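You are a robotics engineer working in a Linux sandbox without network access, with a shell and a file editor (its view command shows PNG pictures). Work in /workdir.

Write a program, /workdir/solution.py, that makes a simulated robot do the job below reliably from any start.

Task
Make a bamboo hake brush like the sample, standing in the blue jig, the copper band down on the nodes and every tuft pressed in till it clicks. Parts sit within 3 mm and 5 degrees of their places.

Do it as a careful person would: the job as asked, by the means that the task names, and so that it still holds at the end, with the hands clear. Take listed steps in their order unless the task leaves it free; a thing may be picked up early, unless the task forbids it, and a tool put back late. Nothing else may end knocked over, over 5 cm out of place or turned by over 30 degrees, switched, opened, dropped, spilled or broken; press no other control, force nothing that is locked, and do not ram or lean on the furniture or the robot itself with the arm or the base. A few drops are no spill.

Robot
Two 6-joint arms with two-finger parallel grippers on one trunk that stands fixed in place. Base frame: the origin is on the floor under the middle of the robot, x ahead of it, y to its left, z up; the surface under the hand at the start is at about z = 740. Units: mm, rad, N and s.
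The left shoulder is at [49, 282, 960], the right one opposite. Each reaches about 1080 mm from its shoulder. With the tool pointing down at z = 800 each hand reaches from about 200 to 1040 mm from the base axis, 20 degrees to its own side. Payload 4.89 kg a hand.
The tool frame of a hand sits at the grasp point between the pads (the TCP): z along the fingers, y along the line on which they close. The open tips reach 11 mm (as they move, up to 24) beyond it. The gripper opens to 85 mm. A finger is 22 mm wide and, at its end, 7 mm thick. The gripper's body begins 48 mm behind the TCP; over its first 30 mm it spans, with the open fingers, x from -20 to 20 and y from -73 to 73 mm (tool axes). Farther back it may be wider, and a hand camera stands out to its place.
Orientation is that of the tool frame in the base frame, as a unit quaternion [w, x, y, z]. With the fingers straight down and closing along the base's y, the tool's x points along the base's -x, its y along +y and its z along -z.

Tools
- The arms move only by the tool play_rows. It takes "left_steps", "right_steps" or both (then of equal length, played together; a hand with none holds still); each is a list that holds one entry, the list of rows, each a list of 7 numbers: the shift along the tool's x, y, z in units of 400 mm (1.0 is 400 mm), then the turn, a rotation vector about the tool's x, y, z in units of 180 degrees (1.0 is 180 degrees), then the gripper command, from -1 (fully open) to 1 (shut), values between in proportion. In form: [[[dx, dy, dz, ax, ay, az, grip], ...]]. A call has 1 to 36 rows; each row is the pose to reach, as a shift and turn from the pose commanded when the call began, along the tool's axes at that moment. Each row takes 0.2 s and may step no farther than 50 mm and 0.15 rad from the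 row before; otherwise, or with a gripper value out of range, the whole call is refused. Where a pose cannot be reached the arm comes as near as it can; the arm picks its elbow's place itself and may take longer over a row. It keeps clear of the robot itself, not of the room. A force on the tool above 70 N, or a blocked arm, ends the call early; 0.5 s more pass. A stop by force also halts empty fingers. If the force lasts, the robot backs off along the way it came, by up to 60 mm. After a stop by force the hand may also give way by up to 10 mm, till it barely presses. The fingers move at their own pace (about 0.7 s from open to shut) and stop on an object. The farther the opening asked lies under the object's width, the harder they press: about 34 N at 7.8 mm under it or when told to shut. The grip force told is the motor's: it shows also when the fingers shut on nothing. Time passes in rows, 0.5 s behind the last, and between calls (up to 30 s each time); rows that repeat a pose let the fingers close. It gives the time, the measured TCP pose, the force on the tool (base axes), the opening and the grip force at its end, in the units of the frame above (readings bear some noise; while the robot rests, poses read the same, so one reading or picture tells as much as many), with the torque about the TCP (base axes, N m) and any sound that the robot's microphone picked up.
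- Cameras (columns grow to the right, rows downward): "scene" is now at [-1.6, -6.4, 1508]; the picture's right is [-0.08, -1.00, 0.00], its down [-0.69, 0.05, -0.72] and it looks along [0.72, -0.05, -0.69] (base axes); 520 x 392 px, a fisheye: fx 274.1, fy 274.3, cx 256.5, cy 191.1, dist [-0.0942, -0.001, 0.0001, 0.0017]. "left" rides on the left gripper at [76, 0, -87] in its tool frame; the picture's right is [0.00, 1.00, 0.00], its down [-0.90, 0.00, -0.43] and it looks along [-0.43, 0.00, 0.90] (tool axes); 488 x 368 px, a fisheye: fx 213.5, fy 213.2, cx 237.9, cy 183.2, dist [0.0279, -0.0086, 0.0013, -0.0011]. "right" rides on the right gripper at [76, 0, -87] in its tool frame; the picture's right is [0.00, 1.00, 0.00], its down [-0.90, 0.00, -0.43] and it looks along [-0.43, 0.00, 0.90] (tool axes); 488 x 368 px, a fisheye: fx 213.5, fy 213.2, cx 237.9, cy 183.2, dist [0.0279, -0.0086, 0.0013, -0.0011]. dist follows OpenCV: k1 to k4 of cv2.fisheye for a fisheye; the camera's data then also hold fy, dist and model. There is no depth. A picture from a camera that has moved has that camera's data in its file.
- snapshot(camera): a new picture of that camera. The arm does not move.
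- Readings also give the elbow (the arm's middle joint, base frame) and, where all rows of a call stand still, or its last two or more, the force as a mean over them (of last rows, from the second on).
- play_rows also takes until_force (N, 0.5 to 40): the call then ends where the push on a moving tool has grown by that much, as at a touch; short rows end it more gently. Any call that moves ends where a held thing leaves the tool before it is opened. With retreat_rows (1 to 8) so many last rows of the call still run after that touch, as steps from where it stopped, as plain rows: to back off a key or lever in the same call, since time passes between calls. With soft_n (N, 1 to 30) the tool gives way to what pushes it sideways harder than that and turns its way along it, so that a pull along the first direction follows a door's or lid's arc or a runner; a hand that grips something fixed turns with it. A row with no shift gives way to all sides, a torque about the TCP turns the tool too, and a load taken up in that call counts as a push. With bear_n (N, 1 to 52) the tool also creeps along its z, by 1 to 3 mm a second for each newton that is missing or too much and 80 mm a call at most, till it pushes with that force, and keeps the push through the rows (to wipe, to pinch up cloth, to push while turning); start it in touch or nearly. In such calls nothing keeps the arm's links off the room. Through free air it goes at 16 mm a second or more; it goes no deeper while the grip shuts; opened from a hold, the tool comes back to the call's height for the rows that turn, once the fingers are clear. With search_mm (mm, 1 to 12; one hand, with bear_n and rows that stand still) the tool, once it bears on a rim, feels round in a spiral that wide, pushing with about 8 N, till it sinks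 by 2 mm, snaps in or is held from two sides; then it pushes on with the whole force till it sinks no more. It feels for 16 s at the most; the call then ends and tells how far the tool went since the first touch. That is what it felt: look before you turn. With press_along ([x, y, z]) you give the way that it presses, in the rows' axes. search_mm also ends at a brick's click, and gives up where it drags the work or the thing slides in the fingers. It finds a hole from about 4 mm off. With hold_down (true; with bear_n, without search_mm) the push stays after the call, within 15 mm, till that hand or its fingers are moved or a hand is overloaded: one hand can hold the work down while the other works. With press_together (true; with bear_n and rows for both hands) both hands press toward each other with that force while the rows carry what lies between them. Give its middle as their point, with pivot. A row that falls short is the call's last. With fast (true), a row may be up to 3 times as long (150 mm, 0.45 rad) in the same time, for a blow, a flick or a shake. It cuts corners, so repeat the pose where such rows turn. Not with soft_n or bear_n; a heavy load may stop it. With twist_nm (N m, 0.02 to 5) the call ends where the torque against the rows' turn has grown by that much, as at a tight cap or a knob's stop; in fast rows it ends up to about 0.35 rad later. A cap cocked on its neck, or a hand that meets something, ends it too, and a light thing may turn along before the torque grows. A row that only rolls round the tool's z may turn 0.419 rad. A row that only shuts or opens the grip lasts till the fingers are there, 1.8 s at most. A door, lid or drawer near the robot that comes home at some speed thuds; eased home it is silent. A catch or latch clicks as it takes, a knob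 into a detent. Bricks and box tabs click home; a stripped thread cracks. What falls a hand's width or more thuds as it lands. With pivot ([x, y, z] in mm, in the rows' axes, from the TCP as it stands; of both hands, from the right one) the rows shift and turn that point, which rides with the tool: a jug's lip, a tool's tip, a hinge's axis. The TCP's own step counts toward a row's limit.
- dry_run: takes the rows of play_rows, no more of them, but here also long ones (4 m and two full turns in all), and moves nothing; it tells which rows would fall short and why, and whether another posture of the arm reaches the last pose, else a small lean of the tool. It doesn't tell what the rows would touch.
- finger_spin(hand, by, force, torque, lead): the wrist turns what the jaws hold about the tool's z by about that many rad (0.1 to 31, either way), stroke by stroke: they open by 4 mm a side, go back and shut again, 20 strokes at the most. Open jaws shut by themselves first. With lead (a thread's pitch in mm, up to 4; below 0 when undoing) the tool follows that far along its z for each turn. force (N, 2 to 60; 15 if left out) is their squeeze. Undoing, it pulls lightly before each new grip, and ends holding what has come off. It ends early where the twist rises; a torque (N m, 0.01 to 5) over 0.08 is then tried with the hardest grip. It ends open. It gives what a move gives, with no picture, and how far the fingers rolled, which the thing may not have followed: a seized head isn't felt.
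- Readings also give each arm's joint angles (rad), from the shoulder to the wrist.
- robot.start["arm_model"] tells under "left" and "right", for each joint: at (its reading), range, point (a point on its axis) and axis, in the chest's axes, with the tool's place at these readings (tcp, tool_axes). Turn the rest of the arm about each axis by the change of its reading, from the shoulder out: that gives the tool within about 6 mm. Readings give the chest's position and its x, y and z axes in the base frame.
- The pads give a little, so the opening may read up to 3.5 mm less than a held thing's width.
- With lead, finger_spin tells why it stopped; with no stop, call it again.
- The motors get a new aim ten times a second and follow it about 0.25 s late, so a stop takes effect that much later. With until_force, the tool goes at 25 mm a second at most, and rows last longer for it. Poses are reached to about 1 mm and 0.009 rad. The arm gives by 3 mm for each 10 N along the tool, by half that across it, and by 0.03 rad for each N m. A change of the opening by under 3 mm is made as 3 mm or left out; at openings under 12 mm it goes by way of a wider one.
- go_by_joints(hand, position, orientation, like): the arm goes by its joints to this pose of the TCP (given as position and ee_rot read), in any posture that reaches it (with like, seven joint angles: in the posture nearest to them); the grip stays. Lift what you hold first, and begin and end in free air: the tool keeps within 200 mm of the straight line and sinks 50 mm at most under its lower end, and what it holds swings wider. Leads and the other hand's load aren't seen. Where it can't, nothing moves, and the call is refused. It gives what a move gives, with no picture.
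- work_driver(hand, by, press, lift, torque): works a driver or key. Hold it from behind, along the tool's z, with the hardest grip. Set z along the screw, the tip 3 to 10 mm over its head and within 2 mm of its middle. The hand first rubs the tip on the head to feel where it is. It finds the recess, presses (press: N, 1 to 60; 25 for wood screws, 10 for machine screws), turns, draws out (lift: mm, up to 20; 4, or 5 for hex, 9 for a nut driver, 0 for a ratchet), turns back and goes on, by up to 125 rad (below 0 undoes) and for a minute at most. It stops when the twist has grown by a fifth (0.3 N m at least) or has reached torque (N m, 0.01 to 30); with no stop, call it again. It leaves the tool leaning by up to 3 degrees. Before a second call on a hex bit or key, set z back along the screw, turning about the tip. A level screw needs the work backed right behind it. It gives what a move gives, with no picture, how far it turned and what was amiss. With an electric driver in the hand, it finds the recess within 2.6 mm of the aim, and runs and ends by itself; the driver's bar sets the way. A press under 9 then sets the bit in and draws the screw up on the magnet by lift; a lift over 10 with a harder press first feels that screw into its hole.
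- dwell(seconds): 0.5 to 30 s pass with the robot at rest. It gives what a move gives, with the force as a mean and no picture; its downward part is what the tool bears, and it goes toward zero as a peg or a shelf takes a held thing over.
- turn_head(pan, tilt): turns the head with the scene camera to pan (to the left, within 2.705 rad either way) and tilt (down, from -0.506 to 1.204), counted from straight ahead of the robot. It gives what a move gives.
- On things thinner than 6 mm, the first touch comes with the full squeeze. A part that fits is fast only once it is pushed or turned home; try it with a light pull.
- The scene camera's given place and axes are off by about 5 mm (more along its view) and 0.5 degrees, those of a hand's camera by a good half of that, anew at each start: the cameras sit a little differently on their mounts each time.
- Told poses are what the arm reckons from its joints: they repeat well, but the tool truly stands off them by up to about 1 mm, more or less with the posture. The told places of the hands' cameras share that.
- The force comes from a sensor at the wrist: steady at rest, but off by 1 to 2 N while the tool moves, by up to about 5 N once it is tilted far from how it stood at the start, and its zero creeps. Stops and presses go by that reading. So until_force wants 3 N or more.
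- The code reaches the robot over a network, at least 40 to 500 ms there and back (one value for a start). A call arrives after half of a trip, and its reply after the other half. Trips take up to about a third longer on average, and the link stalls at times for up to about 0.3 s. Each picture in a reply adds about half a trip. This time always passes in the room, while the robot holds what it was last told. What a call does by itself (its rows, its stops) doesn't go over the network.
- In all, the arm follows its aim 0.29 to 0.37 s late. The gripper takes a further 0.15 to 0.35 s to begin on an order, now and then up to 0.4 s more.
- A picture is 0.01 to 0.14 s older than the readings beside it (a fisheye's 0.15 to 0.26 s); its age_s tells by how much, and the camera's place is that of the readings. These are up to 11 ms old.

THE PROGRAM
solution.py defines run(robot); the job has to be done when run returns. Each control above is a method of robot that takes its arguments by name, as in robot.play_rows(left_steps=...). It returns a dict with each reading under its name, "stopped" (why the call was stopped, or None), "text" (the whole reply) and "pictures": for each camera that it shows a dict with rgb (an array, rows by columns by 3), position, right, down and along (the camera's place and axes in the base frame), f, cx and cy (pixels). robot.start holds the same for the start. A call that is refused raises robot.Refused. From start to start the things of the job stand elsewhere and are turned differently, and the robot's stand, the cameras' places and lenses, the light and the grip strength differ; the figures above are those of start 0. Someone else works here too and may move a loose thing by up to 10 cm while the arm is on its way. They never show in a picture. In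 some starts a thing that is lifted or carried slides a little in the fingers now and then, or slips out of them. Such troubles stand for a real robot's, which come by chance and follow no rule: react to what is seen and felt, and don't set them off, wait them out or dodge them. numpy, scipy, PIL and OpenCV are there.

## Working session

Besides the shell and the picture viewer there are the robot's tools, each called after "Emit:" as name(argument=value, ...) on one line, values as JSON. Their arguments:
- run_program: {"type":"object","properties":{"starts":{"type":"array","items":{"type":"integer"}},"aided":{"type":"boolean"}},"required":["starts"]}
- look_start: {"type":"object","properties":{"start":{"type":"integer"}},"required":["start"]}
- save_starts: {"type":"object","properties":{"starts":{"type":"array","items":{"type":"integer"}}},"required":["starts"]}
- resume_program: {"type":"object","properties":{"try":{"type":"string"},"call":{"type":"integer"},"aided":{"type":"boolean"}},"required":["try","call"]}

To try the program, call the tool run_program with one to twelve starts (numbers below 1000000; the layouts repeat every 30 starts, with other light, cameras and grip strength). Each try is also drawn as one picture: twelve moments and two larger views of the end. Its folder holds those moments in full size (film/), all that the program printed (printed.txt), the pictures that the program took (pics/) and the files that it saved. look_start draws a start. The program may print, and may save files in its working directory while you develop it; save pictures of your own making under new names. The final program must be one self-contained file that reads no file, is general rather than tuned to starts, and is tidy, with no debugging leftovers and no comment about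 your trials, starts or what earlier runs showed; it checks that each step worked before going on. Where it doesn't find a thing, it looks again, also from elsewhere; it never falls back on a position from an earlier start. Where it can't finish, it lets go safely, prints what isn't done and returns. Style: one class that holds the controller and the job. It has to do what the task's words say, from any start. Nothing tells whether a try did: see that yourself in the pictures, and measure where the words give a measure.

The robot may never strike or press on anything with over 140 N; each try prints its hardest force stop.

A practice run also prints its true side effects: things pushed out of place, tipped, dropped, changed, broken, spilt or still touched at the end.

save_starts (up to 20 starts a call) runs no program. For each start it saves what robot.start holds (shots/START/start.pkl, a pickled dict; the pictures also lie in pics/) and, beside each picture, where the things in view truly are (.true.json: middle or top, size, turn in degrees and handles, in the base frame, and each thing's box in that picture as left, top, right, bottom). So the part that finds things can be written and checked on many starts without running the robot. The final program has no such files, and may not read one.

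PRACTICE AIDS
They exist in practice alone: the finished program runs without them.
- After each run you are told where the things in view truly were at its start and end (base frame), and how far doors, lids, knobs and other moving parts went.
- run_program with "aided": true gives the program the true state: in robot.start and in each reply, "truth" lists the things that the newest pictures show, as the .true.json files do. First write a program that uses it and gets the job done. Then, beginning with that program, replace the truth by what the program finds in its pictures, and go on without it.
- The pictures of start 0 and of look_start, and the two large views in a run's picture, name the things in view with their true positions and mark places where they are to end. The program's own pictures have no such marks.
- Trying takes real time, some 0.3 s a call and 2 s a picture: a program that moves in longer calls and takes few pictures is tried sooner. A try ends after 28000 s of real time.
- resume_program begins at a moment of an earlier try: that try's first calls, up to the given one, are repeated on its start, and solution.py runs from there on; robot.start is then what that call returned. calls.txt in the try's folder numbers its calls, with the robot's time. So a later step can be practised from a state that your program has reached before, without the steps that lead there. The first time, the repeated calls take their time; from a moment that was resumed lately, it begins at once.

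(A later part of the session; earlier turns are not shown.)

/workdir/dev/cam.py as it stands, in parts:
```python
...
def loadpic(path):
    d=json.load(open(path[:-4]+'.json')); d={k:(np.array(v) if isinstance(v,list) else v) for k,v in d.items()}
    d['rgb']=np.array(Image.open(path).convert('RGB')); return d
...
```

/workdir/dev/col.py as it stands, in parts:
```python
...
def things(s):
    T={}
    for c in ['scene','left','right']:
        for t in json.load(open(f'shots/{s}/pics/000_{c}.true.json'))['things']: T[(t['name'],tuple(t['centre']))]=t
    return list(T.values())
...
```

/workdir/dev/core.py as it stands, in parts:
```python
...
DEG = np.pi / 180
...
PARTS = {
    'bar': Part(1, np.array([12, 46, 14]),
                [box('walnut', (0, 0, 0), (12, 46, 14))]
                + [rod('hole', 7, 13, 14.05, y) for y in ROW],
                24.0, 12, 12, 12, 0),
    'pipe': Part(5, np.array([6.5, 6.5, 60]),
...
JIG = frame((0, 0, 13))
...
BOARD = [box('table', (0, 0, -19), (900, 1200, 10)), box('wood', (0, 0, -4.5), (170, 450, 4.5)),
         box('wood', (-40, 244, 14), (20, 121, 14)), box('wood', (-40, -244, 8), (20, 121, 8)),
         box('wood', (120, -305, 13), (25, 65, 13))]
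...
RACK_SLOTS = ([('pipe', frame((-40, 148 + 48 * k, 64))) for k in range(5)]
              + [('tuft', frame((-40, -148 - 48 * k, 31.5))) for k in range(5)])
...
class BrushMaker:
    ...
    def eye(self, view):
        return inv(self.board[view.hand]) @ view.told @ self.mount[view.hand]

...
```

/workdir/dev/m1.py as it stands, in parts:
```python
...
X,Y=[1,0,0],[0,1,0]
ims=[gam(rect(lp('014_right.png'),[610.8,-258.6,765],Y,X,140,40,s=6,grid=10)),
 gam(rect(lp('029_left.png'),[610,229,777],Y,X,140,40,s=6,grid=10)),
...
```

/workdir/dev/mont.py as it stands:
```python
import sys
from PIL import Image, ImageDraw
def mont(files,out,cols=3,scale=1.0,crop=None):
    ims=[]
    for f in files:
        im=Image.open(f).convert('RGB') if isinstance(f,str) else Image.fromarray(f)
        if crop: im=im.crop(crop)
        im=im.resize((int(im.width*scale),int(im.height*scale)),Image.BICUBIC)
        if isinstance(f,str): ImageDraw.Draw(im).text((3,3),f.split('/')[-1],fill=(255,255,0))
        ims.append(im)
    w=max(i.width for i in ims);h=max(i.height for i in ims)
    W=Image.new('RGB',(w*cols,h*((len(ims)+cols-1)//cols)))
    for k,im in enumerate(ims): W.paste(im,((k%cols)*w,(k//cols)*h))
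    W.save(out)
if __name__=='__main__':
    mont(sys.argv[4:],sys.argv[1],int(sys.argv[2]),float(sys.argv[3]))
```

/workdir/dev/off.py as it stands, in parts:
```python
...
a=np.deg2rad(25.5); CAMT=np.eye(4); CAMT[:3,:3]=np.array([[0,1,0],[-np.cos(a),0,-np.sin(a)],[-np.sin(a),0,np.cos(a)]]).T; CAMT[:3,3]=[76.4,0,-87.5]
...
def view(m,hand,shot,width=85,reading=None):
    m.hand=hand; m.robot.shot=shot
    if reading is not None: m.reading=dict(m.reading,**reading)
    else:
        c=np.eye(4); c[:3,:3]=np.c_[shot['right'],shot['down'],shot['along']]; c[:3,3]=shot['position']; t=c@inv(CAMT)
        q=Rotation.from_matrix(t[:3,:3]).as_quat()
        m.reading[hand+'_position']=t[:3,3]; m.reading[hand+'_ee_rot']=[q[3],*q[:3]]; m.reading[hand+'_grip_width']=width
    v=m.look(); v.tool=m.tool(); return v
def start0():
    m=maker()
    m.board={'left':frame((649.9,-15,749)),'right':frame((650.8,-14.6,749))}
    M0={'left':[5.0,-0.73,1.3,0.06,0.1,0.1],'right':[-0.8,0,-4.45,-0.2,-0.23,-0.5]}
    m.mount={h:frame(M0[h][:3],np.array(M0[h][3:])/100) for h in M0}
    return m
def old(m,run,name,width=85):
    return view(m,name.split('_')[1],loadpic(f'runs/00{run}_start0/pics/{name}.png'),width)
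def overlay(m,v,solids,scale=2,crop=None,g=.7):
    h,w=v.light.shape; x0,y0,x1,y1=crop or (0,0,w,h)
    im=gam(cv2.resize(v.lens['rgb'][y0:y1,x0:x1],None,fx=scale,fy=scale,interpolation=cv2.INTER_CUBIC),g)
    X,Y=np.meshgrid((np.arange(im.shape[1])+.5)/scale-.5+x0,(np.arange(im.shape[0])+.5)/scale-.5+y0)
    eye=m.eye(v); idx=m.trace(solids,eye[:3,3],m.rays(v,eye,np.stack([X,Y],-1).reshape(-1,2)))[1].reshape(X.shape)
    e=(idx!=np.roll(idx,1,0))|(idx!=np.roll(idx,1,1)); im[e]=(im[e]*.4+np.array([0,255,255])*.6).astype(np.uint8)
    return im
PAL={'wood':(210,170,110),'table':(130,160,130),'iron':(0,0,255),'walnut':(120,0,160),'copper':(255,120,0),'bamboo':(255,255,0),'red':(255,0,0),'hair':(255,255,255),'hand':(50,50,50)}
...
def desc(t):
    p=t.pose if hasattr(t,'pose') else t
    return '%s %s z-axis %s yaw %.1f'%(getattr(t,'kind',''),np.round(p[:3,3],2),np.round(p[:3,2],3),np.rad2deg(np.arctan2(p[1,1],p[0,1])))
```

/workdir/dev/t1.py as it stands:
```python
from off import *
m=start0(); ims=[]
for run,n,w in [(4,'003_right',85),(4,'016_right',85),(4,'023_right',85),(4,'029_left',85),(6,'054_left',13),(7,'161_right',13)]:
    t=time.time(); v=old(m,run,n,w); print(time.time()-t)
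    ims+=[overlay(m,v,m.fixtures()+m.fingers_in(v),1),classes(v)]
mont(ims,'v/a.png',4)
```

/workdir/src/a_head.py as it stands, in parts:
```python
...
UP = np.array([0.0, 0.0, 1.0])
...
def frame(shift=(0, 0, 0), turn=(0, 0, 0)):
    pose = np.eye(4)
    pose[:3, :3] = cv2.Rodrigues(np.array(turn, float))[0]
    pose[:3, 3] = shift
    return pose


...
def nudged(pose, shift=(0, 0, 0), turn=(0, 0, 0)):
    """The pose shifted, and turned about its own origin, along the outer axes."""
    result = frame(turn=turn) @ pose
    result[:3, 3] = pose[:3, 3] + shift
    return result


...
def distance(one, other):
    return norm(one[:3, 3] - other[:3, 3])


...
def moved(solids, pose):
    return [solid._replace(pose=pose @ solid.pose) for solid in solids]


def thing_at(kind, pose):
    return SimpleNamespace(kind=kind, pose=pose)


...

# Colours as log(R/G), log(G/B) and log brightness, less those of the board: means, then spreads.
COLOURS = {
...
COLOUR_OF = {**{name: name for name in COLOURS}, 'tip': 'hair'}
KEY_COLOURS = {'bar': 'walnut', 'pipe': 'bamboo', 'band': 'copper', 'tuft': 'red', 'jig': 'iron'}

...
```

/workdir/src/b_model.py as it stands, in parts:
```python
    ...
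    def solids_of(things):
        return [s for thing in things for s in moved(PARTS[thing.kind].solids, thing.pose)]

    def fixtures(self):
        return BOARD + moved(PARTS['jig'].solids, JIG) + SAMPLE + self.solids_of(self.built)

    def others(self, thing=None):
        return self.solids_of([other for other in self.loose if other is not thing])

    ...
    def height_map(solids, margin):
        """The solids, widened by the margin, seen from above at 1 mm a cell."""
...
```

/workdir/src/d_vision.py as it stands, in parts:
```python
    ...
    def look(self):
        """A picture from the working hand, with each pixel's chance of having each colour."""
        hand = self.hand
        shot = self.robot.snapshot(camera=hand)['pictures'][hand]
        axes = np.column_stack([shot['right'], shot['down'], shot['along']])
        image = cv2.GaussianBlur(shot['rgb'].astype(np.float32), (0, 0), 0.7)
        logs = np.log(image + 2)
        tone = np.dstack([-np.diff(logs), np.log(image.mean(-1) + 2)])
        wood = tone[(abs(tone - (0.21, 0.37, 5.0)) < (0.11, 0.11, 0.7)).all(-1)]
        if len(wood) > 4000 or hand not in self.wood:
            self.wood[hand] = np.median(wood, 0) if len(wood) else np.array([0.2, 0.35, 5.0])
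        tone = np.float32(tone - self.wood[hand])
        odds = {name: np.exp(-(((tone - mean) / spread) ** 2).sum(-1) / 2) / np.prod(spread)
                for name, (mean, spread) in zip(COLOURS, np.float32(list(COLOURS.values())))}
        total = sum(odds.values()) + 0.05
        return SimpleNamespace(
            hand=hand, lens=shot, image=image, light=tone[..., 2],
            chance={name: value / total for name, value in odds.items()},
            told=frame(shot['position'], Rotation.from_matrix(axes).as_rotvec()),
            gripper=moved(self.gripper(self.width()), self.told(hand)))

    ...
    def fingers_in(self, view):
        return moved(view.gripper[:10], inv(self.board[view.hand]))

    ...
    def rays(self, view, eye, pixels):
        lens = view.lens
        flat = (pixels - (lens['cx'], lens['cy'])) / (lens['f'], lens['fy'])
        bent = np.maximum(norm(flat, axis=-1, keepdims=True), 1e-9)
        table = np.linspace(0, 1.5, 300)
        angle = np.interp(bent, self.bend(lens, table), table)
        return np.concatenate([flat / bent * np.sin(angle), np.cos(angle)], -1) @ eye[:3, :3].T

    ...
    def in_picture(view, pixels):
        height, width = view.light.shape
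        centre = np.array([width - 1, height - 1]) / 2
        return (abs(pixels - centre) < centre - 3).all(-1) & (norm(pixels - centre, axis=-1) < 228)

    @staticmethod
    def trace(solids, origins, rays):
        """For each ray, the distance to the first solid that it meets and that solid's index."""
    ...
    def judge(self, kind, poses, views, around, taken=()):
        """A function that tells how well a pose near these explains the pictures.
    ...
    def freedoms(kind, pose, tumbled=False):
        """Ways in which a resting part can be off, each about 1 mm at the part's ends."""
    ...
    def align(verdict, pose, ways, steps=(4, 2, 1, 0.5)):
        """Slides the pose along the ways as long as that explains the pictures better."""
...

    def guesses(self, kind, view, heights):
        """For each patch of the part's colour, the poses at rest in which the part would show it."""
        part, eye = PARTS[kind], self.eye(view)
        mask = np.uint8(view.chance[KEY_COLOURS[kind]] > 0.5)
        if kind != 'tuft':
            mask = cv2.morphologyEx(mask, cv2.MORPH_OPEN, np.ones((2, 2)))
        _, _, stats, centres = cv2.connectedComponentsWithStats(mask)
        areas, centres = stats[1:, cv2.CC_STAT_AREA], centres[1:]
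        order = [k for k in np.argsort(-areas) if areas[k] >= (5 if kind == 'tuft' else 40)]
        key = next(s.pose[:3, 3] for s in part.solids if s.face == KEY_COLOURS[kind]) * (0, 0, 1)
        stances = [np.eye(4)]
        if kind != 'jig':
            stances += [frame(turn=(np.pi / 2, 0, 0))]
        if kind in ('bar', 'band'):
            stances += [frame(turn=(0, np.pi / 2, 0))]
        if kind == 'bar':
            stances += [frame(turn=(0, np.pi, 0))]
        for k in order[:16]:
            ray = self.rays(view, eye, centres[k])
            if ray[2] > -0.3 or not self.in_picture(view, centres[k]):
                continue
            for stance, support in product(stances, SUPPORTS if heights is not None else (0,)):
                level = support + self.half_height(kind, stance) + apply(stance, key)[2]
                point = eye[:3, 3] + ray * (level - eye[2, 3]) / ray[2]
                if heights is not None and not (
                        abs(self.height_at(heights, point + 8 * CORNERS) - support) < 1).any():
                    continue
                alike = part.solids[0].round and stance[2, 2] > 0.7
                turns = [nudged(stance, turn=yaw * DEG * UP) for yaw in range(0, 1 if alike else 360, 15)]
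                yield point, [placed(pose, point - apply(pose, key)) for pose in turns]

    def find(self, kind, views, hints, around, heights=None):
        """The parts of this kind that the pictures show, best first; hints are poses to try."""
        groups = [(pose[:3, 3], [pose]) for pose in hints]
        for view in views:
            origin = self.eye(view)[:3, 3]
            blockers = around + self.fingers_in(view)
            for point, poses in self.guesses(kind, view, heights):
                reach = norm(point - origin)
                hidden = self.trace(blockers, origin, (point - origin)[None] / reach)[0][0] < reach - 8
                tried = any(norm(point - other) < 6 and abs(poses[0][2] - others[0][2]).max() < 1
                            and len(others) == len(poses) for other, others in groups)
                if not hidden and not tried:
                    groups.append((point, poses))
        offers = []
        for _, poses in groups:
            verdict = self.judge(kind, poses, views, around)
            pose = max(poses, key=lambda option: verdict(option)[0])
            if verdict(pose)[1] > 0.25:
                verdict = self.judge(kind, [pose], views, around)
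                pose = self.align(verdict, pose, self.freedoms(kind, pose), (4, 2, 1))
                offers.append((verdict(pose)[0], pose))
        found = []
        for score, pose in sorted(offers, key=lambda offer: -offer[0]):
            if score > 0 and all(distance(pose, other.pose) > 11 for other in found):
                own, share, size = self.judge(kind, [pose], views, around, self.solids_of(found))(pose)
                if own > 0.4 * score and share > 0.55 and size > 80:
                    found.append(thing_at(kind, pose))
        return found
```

View /workdir/v/a.png

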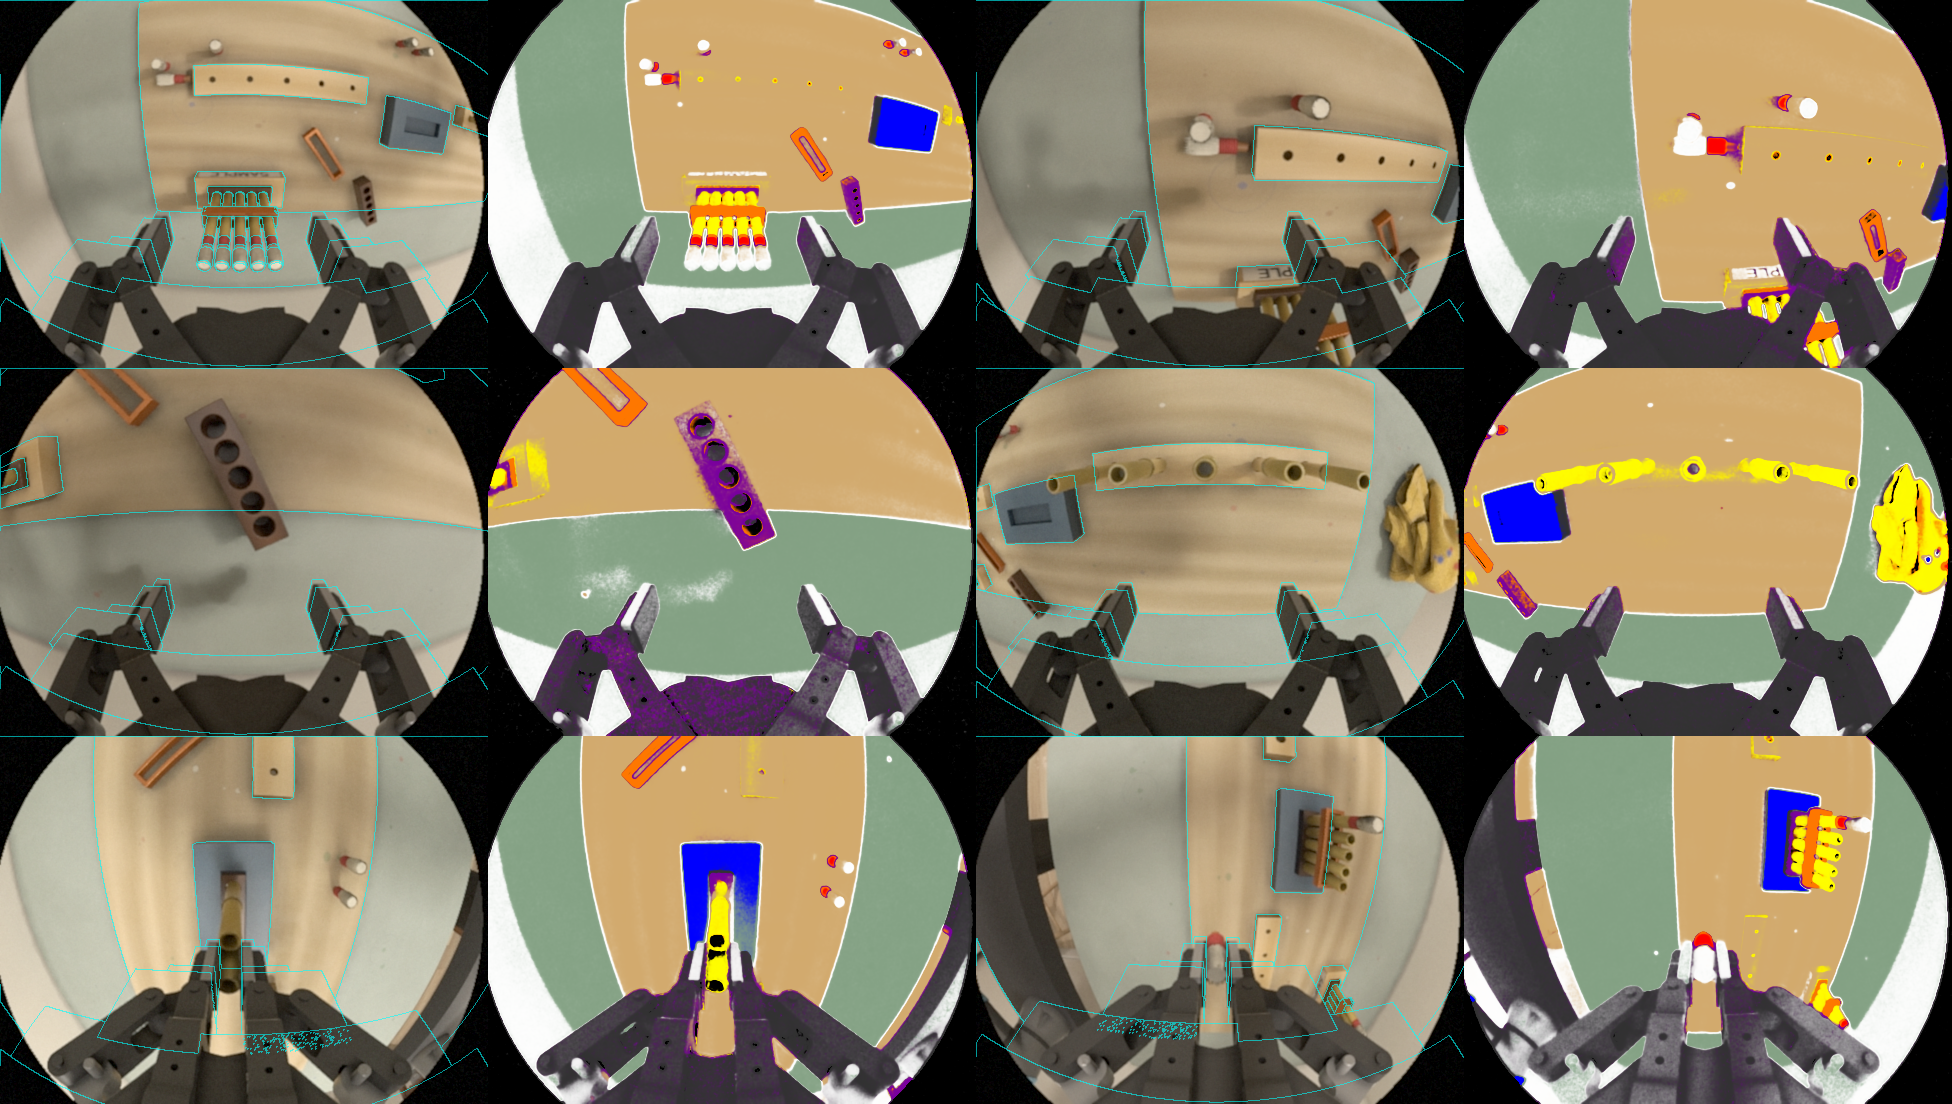

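```bash
cd /workdir; cat > dev/t2.py <<'E'
from off import *
from col import things
m=start0()
V=[old(m,4,n) for n in('003_right','014_right','021_right','025_right','029_left','033_left')]
H=m.height_map(BOARD+moved(PARTS['jig'].solids,JIG),0)
for kind in('pipe','bar','band','tuft'):
    t=time.time(); F=m.find(kind,V,[p for k,p in RACK_SLOTS if k==kind],m.fixtures()+m.others(),H); print(kind,time.time()-t)
    for f in F: print('  ',desc(f),np.round(m.judge(kind,[f.pose],V,m.fixtures()+m.others())(f.pose),2))
    m.loose+=F
for t in things(0): print(t['name'],np.array(t['centre'])-[650,-15,749],t['yaw'])
pickle.dump([(t.kind,t.pose) for t in m.loose],open('dev/loose0.pkl','wb'))
mont([overlay(m,v,m.others(),2,(0,0,488,260)) for v in V],'v/a.png',2)
E
python3 dev/t2.py
```

```text
pipe 1.7093369960784912
   pipe [-40. 149.  64.] z-axis [0. 0. 1.] yaw 90.0 [2039.77    0.83 2512.  ]
   pipe [-39. 196.  64.] z-axis [0. 0. 1.] yaw 90.0 [2011.37    0.83 2252.  ]
   pipe [-40. 291.  64.] z-axis [0. 0. 1.] yaw 90.0 [1837.83    0.8  2196.  ]
   pipe [-40. 340.  64.] z-axis [0. 0. 1.] yaw 90.0 [1756.56    0.78 2392.  ]
   pipe [-40. 244.  64.] z-axis [0. 0. 1.] yaw 90.0 [1670.15    0.84 1788.  ]
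   pipe [ 19.9  529.59  51.  ] z-axis [0. 0. 1.] yaw 90.0 [ 931.35    0.85 1172.  ]
   pipe [-11.36 526.15  51.  ] z-axis [0. 0. 1.] yaw 90.0 [ 759.11    0.78 1160.  ]
   pipe [ 27.07 584.21  -2.5 ] z-axis [-1.    0.04  0.  ] yaw -2.2 [785.26   0.89 896.  ]
   pipe [ 100.86 -290.61   86.  ] z-axis [0. 0. 1.] yaw 90.0 [ 544.32    0.56 2626.  ]
   pipe [ 69.57 639.28  -2.5 ] z-axis [ 0.72 -0.69  0.  ] yaw 136.0 [469.12   0.79 698.  ]
bar 5.336649656295776
   bar [144.63 -82.78  14.  ] z-axis [0. 0. 1.] yaw -152.5 [3525.8     0.68 5316.  ]
band 1.0228819847106934
   band [  64.4  -176.87    7.5 ] z-axis [0. 0. 1.] yaw -138.8 [5117.39    0.83 6667.  ]
tuft 0.3184061050415039
   tuft [ -43.62 -393.84    6.8 ] z-axis [-0.04 -1.    0.  ] yaw 87.7 [575.04   0.85 710.  ]
   tuft [ -61.59 -404.35   24.5 ] z-axis [0. 0. 1.] yaw 90.0 [274.02   0.79 405.  ]
walnut butt bar [144. -84.  14.] -153.0
bamboo pipe [-40. 340.  64.] -90.0
bamboo pipe [-40. 292.  64.] -90.0
bamboo pipe [-40. 244.  64.] -90.0
bamboo pipe [-40. 196.  64.] -90.0
bamboo pipe [-40. 148.  64.] -90.0
copper band [  64. -177.    7.] -139.0
goat hair tuft [ -80. -333.   24.] 123.0
goat hair tuft [-123.  -22.   24.] -169.0
goat hair tuft [-127.  -59.   24.] -157.0
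goat hair tuft [ -44. -395.    7.] -10.0
goat hair tuft [ -63. -404.   24.] 93.0
bamboo sample brush [ 120. -305.   86.] -90.0
iron brush jig [ 0.  0. 13.] -90.0
brush parts board [0. 0. 9.] -90.0Traceback (most recent call last):
  File "/workdir/dev/t2.py", line 10, in <module>
    for t in things(0): print(t['name'],np.array(t['centre'])-[650,-15,749],t['yaw'])
                                                                            ~^^^^^^^
KeyError: 'yaw'
```

```bash
cd /workdir; cat > dev/t3.py <<'E'
from off import *
m=start0()
def T(k,p,yaw=0,R=None): return thing_at(k,nudged(np.eye(4) if R is None else R,p,(0,0,yaw*DEG)))
L=[T('pipe',(-40,148+48*k,64)) for k in range(5)]+[T('bar',(144.3,-83.6,14),-153-90),T('band',(64.4,-176.9,7.5),-138.8-90)]+[T('tuft',(x,y,24.5)) for x,y in((-80,-333),(-123,-22),(-127,-59),(-62.6,-404))]+[T('tuft',(-43.6,-394.5,6.8),-2,frame(turn=(np.pi/2,0,0)))]
S={}
def collect(v,solids):
    h,w=v.light.shape; px=np.mgrid[:w,:h].reshape(2,-1).T; eye=m.eye(v)
    sol=solids+m.fingers_in(v)
    idx=m.trace(sol,eye[:3,3],m.rays(v,eye,px))[1]; names=sorted({s.face for s in sol}); f=np.array([names.index(s.face) for s in sol]+[-1])[idx]; f[~m.in_picture(v,px)]=-1
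    f=f.reshape(w,h).T; logs=np.log(v.image+2); tone=np.dstack([-np.diff(logs),np.log(v.image.mean(-1)+2)])-m.wood[v.hand]
    for k,n in enumerate(names):
        M=cv2.erode(np.uint8(f==k),np.ones((3,3)) if n not in('wood','table') else np.ones((7,7)))>0
        if n=='hand': M&=tone[...,2]<-.7
        if n=='table': M[200:]=False; M[:,:90]=False; M[:,400:]=False
        x=tone[M]; S.setdefault(n,[]).append(x[np.random.permutation(len(x))[:1500]])
import glob
for f in sorted(glob.glob('runs/00[45]_start0/pics/*t.png')):
    if '/005' in f and int(f.split('/')[-1][:3])>50: continue
    v=view(m,f.split('_')[-1][:-4],loadpic(f)); collect(v,m.fixtures()+m.solids_of(L))
S={k:np.vstack(v) for k,v in S.items()}
ims=[]
for k,x in S.items():
    print(k,len(x),'pct5',np.percentile(x,5,0),'50',np.median(x,0),'95',np.percentile(x,95,0))
    for (i,ri),(j,rj) in (((0,(-.6,1.3)),(1,(-.8,1.2))),((0,(-.6,1.3)),(2,(-3,.8))),((1,(-.8,1.2)),(2,(-3,.8)))):
        Hh=np.histogram2d(x[:,j],x[:,i],(100,100),(rj,ri))[0][::-1]; im=cv2.applyColorMap(np.uint8(255*np.log1p(Hh)/np.log1p(Hh.max())),cv2.COLORMAP_INFERNO)[...,::-1]
        im=cv2.resize(im,None,fx=2,fy=2,interpolation=0).copy()
        cv2.line(im,(int(-ri[0]/(ri[1]-ri[0])*200),0),(int(-ri[0]/(ri[1]-ri[0])*200),200),(0,90,0)); y=int(rj[1]/(rj[1]-rj[0])*200); cv2.line(im,(0,y),(200,y),(0,90,0))
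        cv2.putText(im,k+' '+'abv'[i]+'abv'[j],(90,190),0,.5,(255,255,255)); ims.append(im)
mont(ims,'v/a.png',9)
E
python3 dev/t3.py
```

```text
bamboo 28426 pct5 [ 0.03  0.25 -1.03] 50 [ 0.09  0.46 -0.61] 95 [ 0.16  0.67 -0.18]
copper 27726 pct5 [ 0.34  0.25 -1.52] 50 [ 0.54  0.67 -0.8 ] 95 [ 0.76  1.36 -0.35]
hair 10512 pct5 [-0.1  -0.16 -0.67] 50 [-0.06 -0.1  -0.24] 95 [ 0.02 -0.01  0.21]
hand 49500 pct5 [-0.12 -0.2  -2.25] 50 [-0.07 -0.11 -1.58] 95 [ 0.01  0.03 -1.01]
hole 5214 pct5 [-0.06 -0.23 -3.02] 50 [ 0.39  0.3  -1.97] 95 [ 0.66  0.99 -1.09]
iron 43117 pct5 [-0.34 -0.43 -1.32] 50 [-0.29 -0.4  -0.55] 95 [-0.19 -0.26 -0.24]
peg 117 pct5 [ 0.2   0.02 -0.92] 50 [ 0.23  0.09 -0.52] 95 [ 0.33  0.21 -0.34]
red 3970 pct5 [ 0.54 -0.17 -1.17] 50 [ 0.83 -0.08 -0.76] 95 [ 0.95  0.12 -0.51]
table 34152 pct5 [-0.2  -0.22 -0.25] 50 [-0.19 -0.2   0.03] 95 [-0.17 -0.18  0.18]
tip 2612 pct5 [-0.12 -0.19 -0.12] 50 [-0.1  -0.17  0.3 ] 95 [-0.07 -0.12  0.55]
walnut 25062 pct5 [ 0.04 -0.1  -1.67] 50 [ 0.18  0.13 -1.16] 95 [ 0.27  0.38 -0.59]
wood 49500 pct5 [-0.02 -0.03 -0.36] 50 [ 0.  0. -0.] 95 [0.04 0.08 0.21]
```

View /workdir/v/a.png

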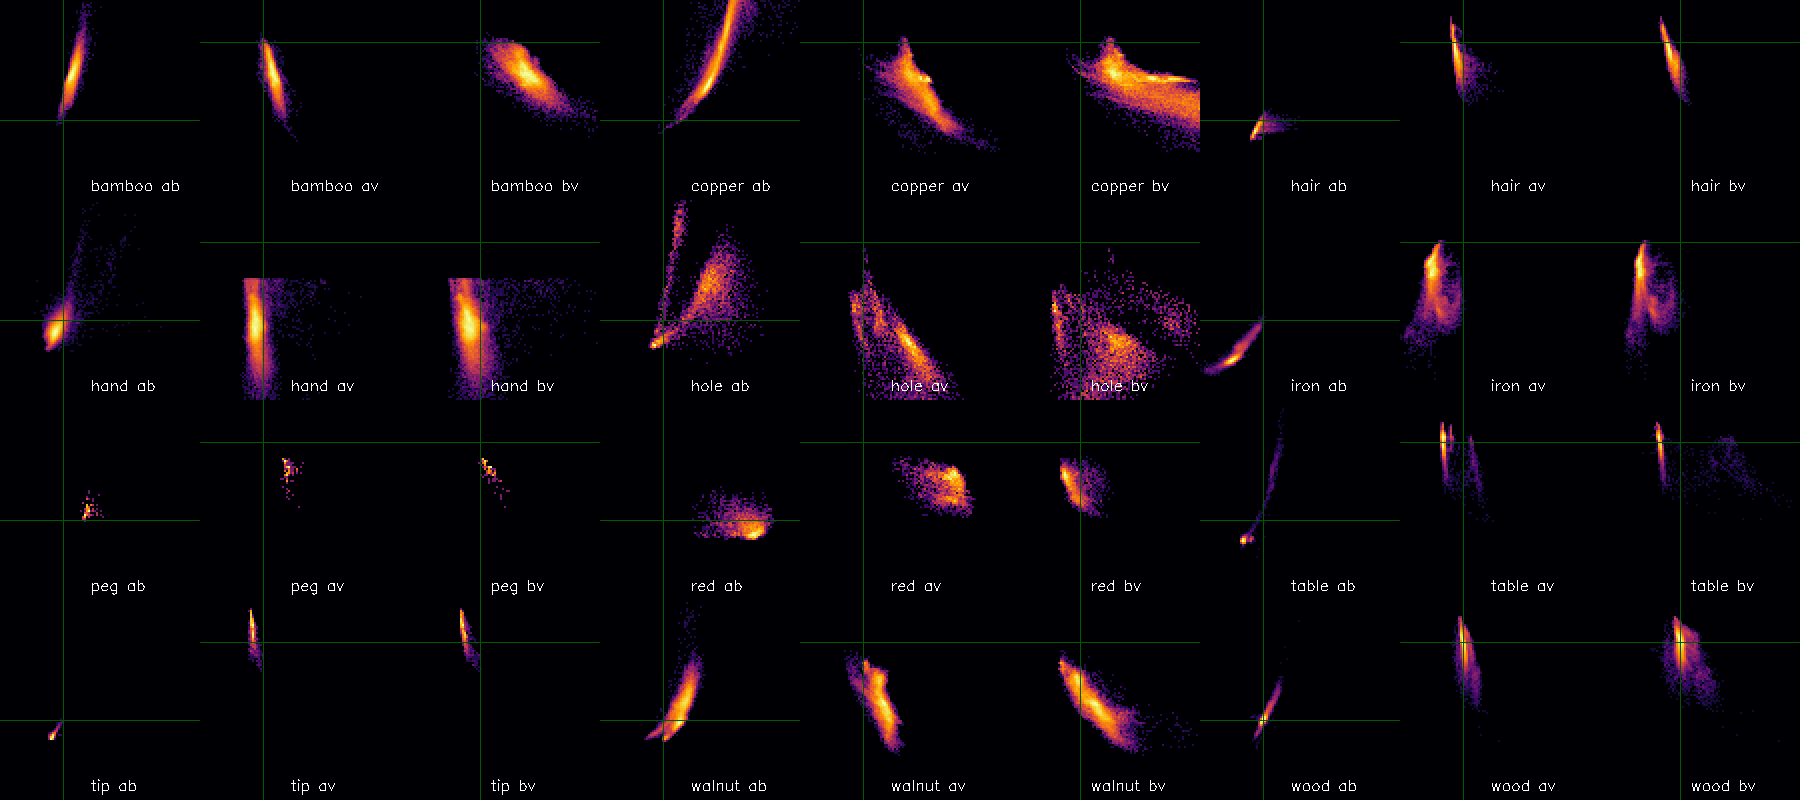

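```bash
cd /workdir; cat > dev/fitcol.py <<'E'
import numpy as np
def fit(x,infl=(0.02,0.035,0.12),K=1,seed=0):
    rng=np.random.default_rng(seed); x=x[rng.permutation(len(x))[:20000]]; x=x+rng.normal(size=x.shape)*infl
    order=np.argsort(x[:,2]-x[:,1]); mus=[x[c].mean(0) for c in np.array_split(order,K)]; Cs=[np.cov(x.T)]*K; pis=np.ones(K)/K; nu=6
    for it in range(40):
        d=np.array([np.einsum('ni,ij,nj->n',x-m,np.linalg.inv(C),x-m) for m,C in zip(mus,Cs)])
        r=np.array([p*(1+dd/nu)**(-(nu+3)/2)/np.sqrt(np.linalg.det(C)) for p,dd,C in zip(pis,d,Cs)]); r/=r.sum(0)
        w=r*(nu+3)/(nu+d); mus=[ww@x/ww.sum() for ww in w]; Cs=[(ww[:,None]*(x-m)).T@(x-m)/rr.sum() for ww,m,rr in zip(w,mus,r)]; pis=r.mean(1)
    return list(zip(pis,mus,Cs))
def table(S,Ks={},**kw):
    out=[]
    for k,x in S.items():
        for p,m,C in fit(x,K=Ks.get(k,1),**kw):
            s=np.sqrt(np.diag(C)); c=C/np.outer(s,s); f=lambda v,n=2:'('+', '.join(f'{round(float(u),n)+0:.{n}f}' for u in v)+')'
            out.append(f"    ('{k}', {f(m)}, {f(s,3)}, {f([c[0,1],c[0,2],c[1,2]])}),")
    return '\n'.join(out)
E
cat >> dev/t3.py <<'E'
from fitcol import table
S['hair']=np.vstack([S['hair'],S['tip']]); S['table']=S['table'][S['table'][:,1]<-.1]
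print(table({k:S[k] for k in PAL},{'walnut':2,'copper':2}))
E
python3 dev/t3.py | tail -11 > /tmp/tab.txt; cat /tmp/tab.txt
python3 - <<'E'
import re
p='/workdir/src/a_head.py'; s=open(p).read()
a=s.index('# Colours as log'); b=s.index('KEY_COLOURS')
s=s[:a]+'''# Clusters of colour in log(R/G), log(G/B) and log brightness, less those of the board's wood:
# the mean, the spreads and the three correlations.
COLOURS = [
'''+open('/tmp/tab.txt').read()+''']
COLOUR_OF = {**{cluster[0]: cluster[0] for cluster in COLOURS}, 'tip': 'hair'}
'''+s[b:]
open(p,'w').write(s)
p='/workdir/src/d_vision.py'; s=open(p).read()
a=s.index("        tone = np.float32(tone - self.wood[hand])"); b=s.index("        return SimpleNamespace(\n            hand=hand")
s=s[:a]+'''        tone = np.float32(tone - self.wood[hand])
        odds = {}
        for name, mean, spread, (ab, ac, bc) in COLOURS:
            shape = np.linalg.cholesky(np.outer(spread, spread) * [[1, ab, ac], [ab, 1, bc], [ac, bc, 1]])
            off = np.square((tone - np.float32(mean)) @ np.float32(inv(shape).T)).sum(-1)
            odds[name] = odds.get(name, 0) + (1 + off / 6) ** -4.5 / float(np.diag(shape).prod())
        total = sum(odds.values())
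'''+s[b:]
s=s.replace('''        height, width = view.light.shape
        centre = np.array([width - 1, height - 1]) / 2
        return (abs(pixels - centre) < centre - 3).all(-1) & (norm(pixels - centre, axis=-1) < 228)
''','''        """Whether the pixels lie in the lens's circle and above the gripper's body."""
        height, width = view.light.shape
        inside = norm(pixels - (width / 2, height / 2), axis=-1) < 0.467 * width
        return inside & (pixels[..., 1] > 3) & (pixels[..., 1] < 0.79 * height)
''')
s=s.replace('''                alike = part.solids[0].round and stance[2, 2] > 0.7
                turns = [nudged(stance, turn=yaw * DEG * UP) for yaw in range(0, 1 if alike else 360, 15)]
''','''                if abs(stance[2, 2]) > 0.7:
                    span = 1 if part.solids[0].round else 180
                else:
                    span = 360 if kind in ('bar', 'tuft') else 180
                turns = [nudged(stance, turn=yaw * DEG * UP) for yaw in range(0, span, 15)]
''')
a=s.index("    def find(self")
s=s[:a]+'''    def stands_out(self, kind, pose, views, around):
        """Whether the colour ends on both sides of the part, as it does not on a large patch."""
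        shifts = [(2 * PARTS[kind].half[0] + 8) * np.array([np.cos(a), np.sin(a), 0])
                  for a in np.arange(4) * np.pi / 4]
        pairs = [[nudged(pose, shift), nudged(pose, -shift)] for shift in shifts]
        verdict = self.judge(kind, sum(pairs, []), views, around, around[len(BOARD):])
        return any(max(verdict(other)[1] for other in pair) < 0.4 for pair in pairs)

    def find(self, kind, views, hints, around, heights=None):
        """The parts of this kind that the pictures show, best first; hints are poses to try."""
        alike = [solid for solid in around if solid.face == KEY_COLOURS[kind]]
        groups = [(pose[:3, 3], [pose]) for pose in hints]
        for view in views:
            for point, poses in self.guesses(kind, view, heights, alike):
                if not any(norm(point - other) < 6 and len(others) == len(poses)
                           and np.allclose(poses[0][2], others[0][2], atol=0.5)
                           for other, others in groups):
                    groups.append((point, poses))
        offers = []
        for _, poses in groups:
            verdict = self.judge(kind, poses, views, around, alike)
            pose = max(poses, key=lambda option: verdict(option)[0])
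            if verdict(pose)[1] > 0.25:
                verdict = self.judge(kind, [pose], views, around, alike)
                pose = self.align(verdict, pose, self.freedoms(kind, pose), (4, 2, 1))
                offers.append((verdict(pose)[0], pose))
        found = []
        for score, pose in sorted(offers, key=lambda offer: -offer[0]):
            if score > 0 and all(distance(pose, other.pose) > 11 for other in found):
                taken = self.solids_of(found)
                own, share, size = self.judge(kind, [pose], views, around, alike + taken)(pose)
                if (own > 0.4 * score and share > 0.55 and size > 80
                        and self.stands_out(kind, pose, views, around + taken)):
                    found.append(thing_at(kind, pose))
        return found

'''
s=s.replace("def guesses(self, kind, view, heights):","def guesses(self, kind, view, heights, known):")
s=s.replace('''        for k in order[:16]:
            ray = self.rays(view, eye, centres[k])
            if ray[2] > -0.3 or not self.in_picture(view, centres[k]):
                continue
''','''        rays = self.rays(view, eye, centres[order])
        known = [solid._replace(half=solid.half + 2) for solid in known + self.fingers_in(view)]
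        fresh = (self.trace(known, eye[:3, 3], rays)[1] < 0) & self.in_picture(view, centres[order])
        for ray in rays[fresh & (rays[:, 2] < -0.3)][:10]:
''')
open(p,'w').write(s)
E
sed -i "s/t\['yaw'\]/t.get('yaw')/" dev/t2.py; python3 dev/t2.py; python3 dev/t1.py >/dev/null
```

```text
    ('wood', (0.00, 0.00, -0.02), (0.025, 0.044, 0.190), (0.39, -0.35, -0.22)),
    ('table', (-0.19, -0.20, 0.01), (0.021, 0.033, 0.158), (0.03, -0.06, -0.18)),
    ('iron', (-0.29, -0.39, -0.56), (0.040, 0.049, 0.270), (0.58, -0.12, -0.25)),
    ('walnut', (0.20, 0.19, -1.30), (0.051, 0.113, 0.244), (0.65, -0.57, -0.68)),
    ('walnut', (0.12, -0.02, -0.78), (0.061, 0.071, 0.200), (0.56, -0.23, -0.57)),
    ('copper', (0.61, 0.93, -1.01), (0.083, 0.262, 0.310), (0.88, -0.73, -0.69)),
    ('copper', (0.43, 0.39, -0.63), (0.072, 0.121, 0.249), (0.82, -0.35, -0.51)),
    ('bamboo', (0.09, 0.46, -0.60), (0.038, 0.113, 0.243), (0.66, -0.60, -0.61)),
    ('red', (0.82, -0.07, -0.80), (0.104, 0.082, 0.224), (-0.23, -0.20, -0.50)),
    ('hair', (-0.07, -0.11, -0.14), (0.037, 0.058, 0.307), (0.61, -0.64, -0.72)),
    ('hand', (-0.07, -0.10, -1.57), (0.039, 0.067, 0.315), (0.45, -0.19, -0.31)),
pipe 1.3888211250305176
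   pipe [-40. 148.  64.] z-axis [0. 0. 1.] yaw 90.0 [2337.5     0.88 2552.  ]
   pipe [-40. 197.  64.] z-axis [0. 0. 1.] yaw 90.0 [2259.76    0.89 2264.  ]
   pipe [-40. 292.  64.] z-axis [0. 0. 1.] yaw 90.0 [2188.55    0.87 2220.  ]
   pipe [-40. 340.  64.] z-axis [0. 0. 1.] yaw 90.0 [2090.92    0.85 2392.  ]
   pipe [-40. 244.  64.] z-axis [0. 0. 1.] yaw 90.0 [1878.16    0.89 1788.  ]
bar 3.8218507766723633
   bar [144.07 -83.4   14.  ] z-axis [0. 0. 1.] yaw -153.7 [6285.9    0.9 5389. ]
band 0.34949517250061035
   band [  64.82 -176.28    7.5 ] z-axis [0. 0. 1.] yaw -138.8 [6089.99    0.91 6678.  ]
tuft 1.0434324741363525
   tuft [ -43.43 -394.16    6.8 ] z-axis [-0.08 -1.    0.  ] yaw 85.3 [640.83   0.89 722.  ]
   tuft [ -61.59 -404.35   24.5 ] z-axis [0. 0. 1.] yaw 90.0 [353.99   0.89 405.  ]
   tuft [ -79.26 -333.19   24.5 ] z-axis [0. 0. 1.] yaw 90.0 [254.32   0.74 442.  ]
   tuft [-128.28  -58.23   24.5 ] z-axis [0. 0. 1.] yaw 90.0 [ 97.99   0.72 182.  ]
   tuft [-125.56  -20.57   24.5 ] z-axis [0. 0. 1.] yaw 90.0 [ 33.52   0.59 122.  ]
walnut butt bar [144. -84.  14.] -153.0
bamboo pipe [-40. 340.  64.] -90.0
bamboo pipe [-40. 292.  64.] -90.0
bamboo pipe [-40. 244.  64.] -90.0
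bamboo pipe [-40. 196.  64.] -90.0
bamboo pipe [-40. 148.  64.] -90.0
copper band [  64. -177.    7.] -139.0
goat hair tuft [ -80. -333.   24.] 123.0
goat hair tuft [-123.  -22.   24.] -169.0
goat hair tuft [-127.  -59.   24.] -157.0
goat hair tuft [ -44. -395.    7.] -10.0
goat hair tuft [ -63. -404.   24.] 93.0
bamboo sample brush [ 120. -305.   86.] -90.0
iron brush jig [ 0.  0. 13.] -90.0
brush parts board [0. 0. 9.] -90.0
yellow painting smock [ 39. 597.  23.] None
```

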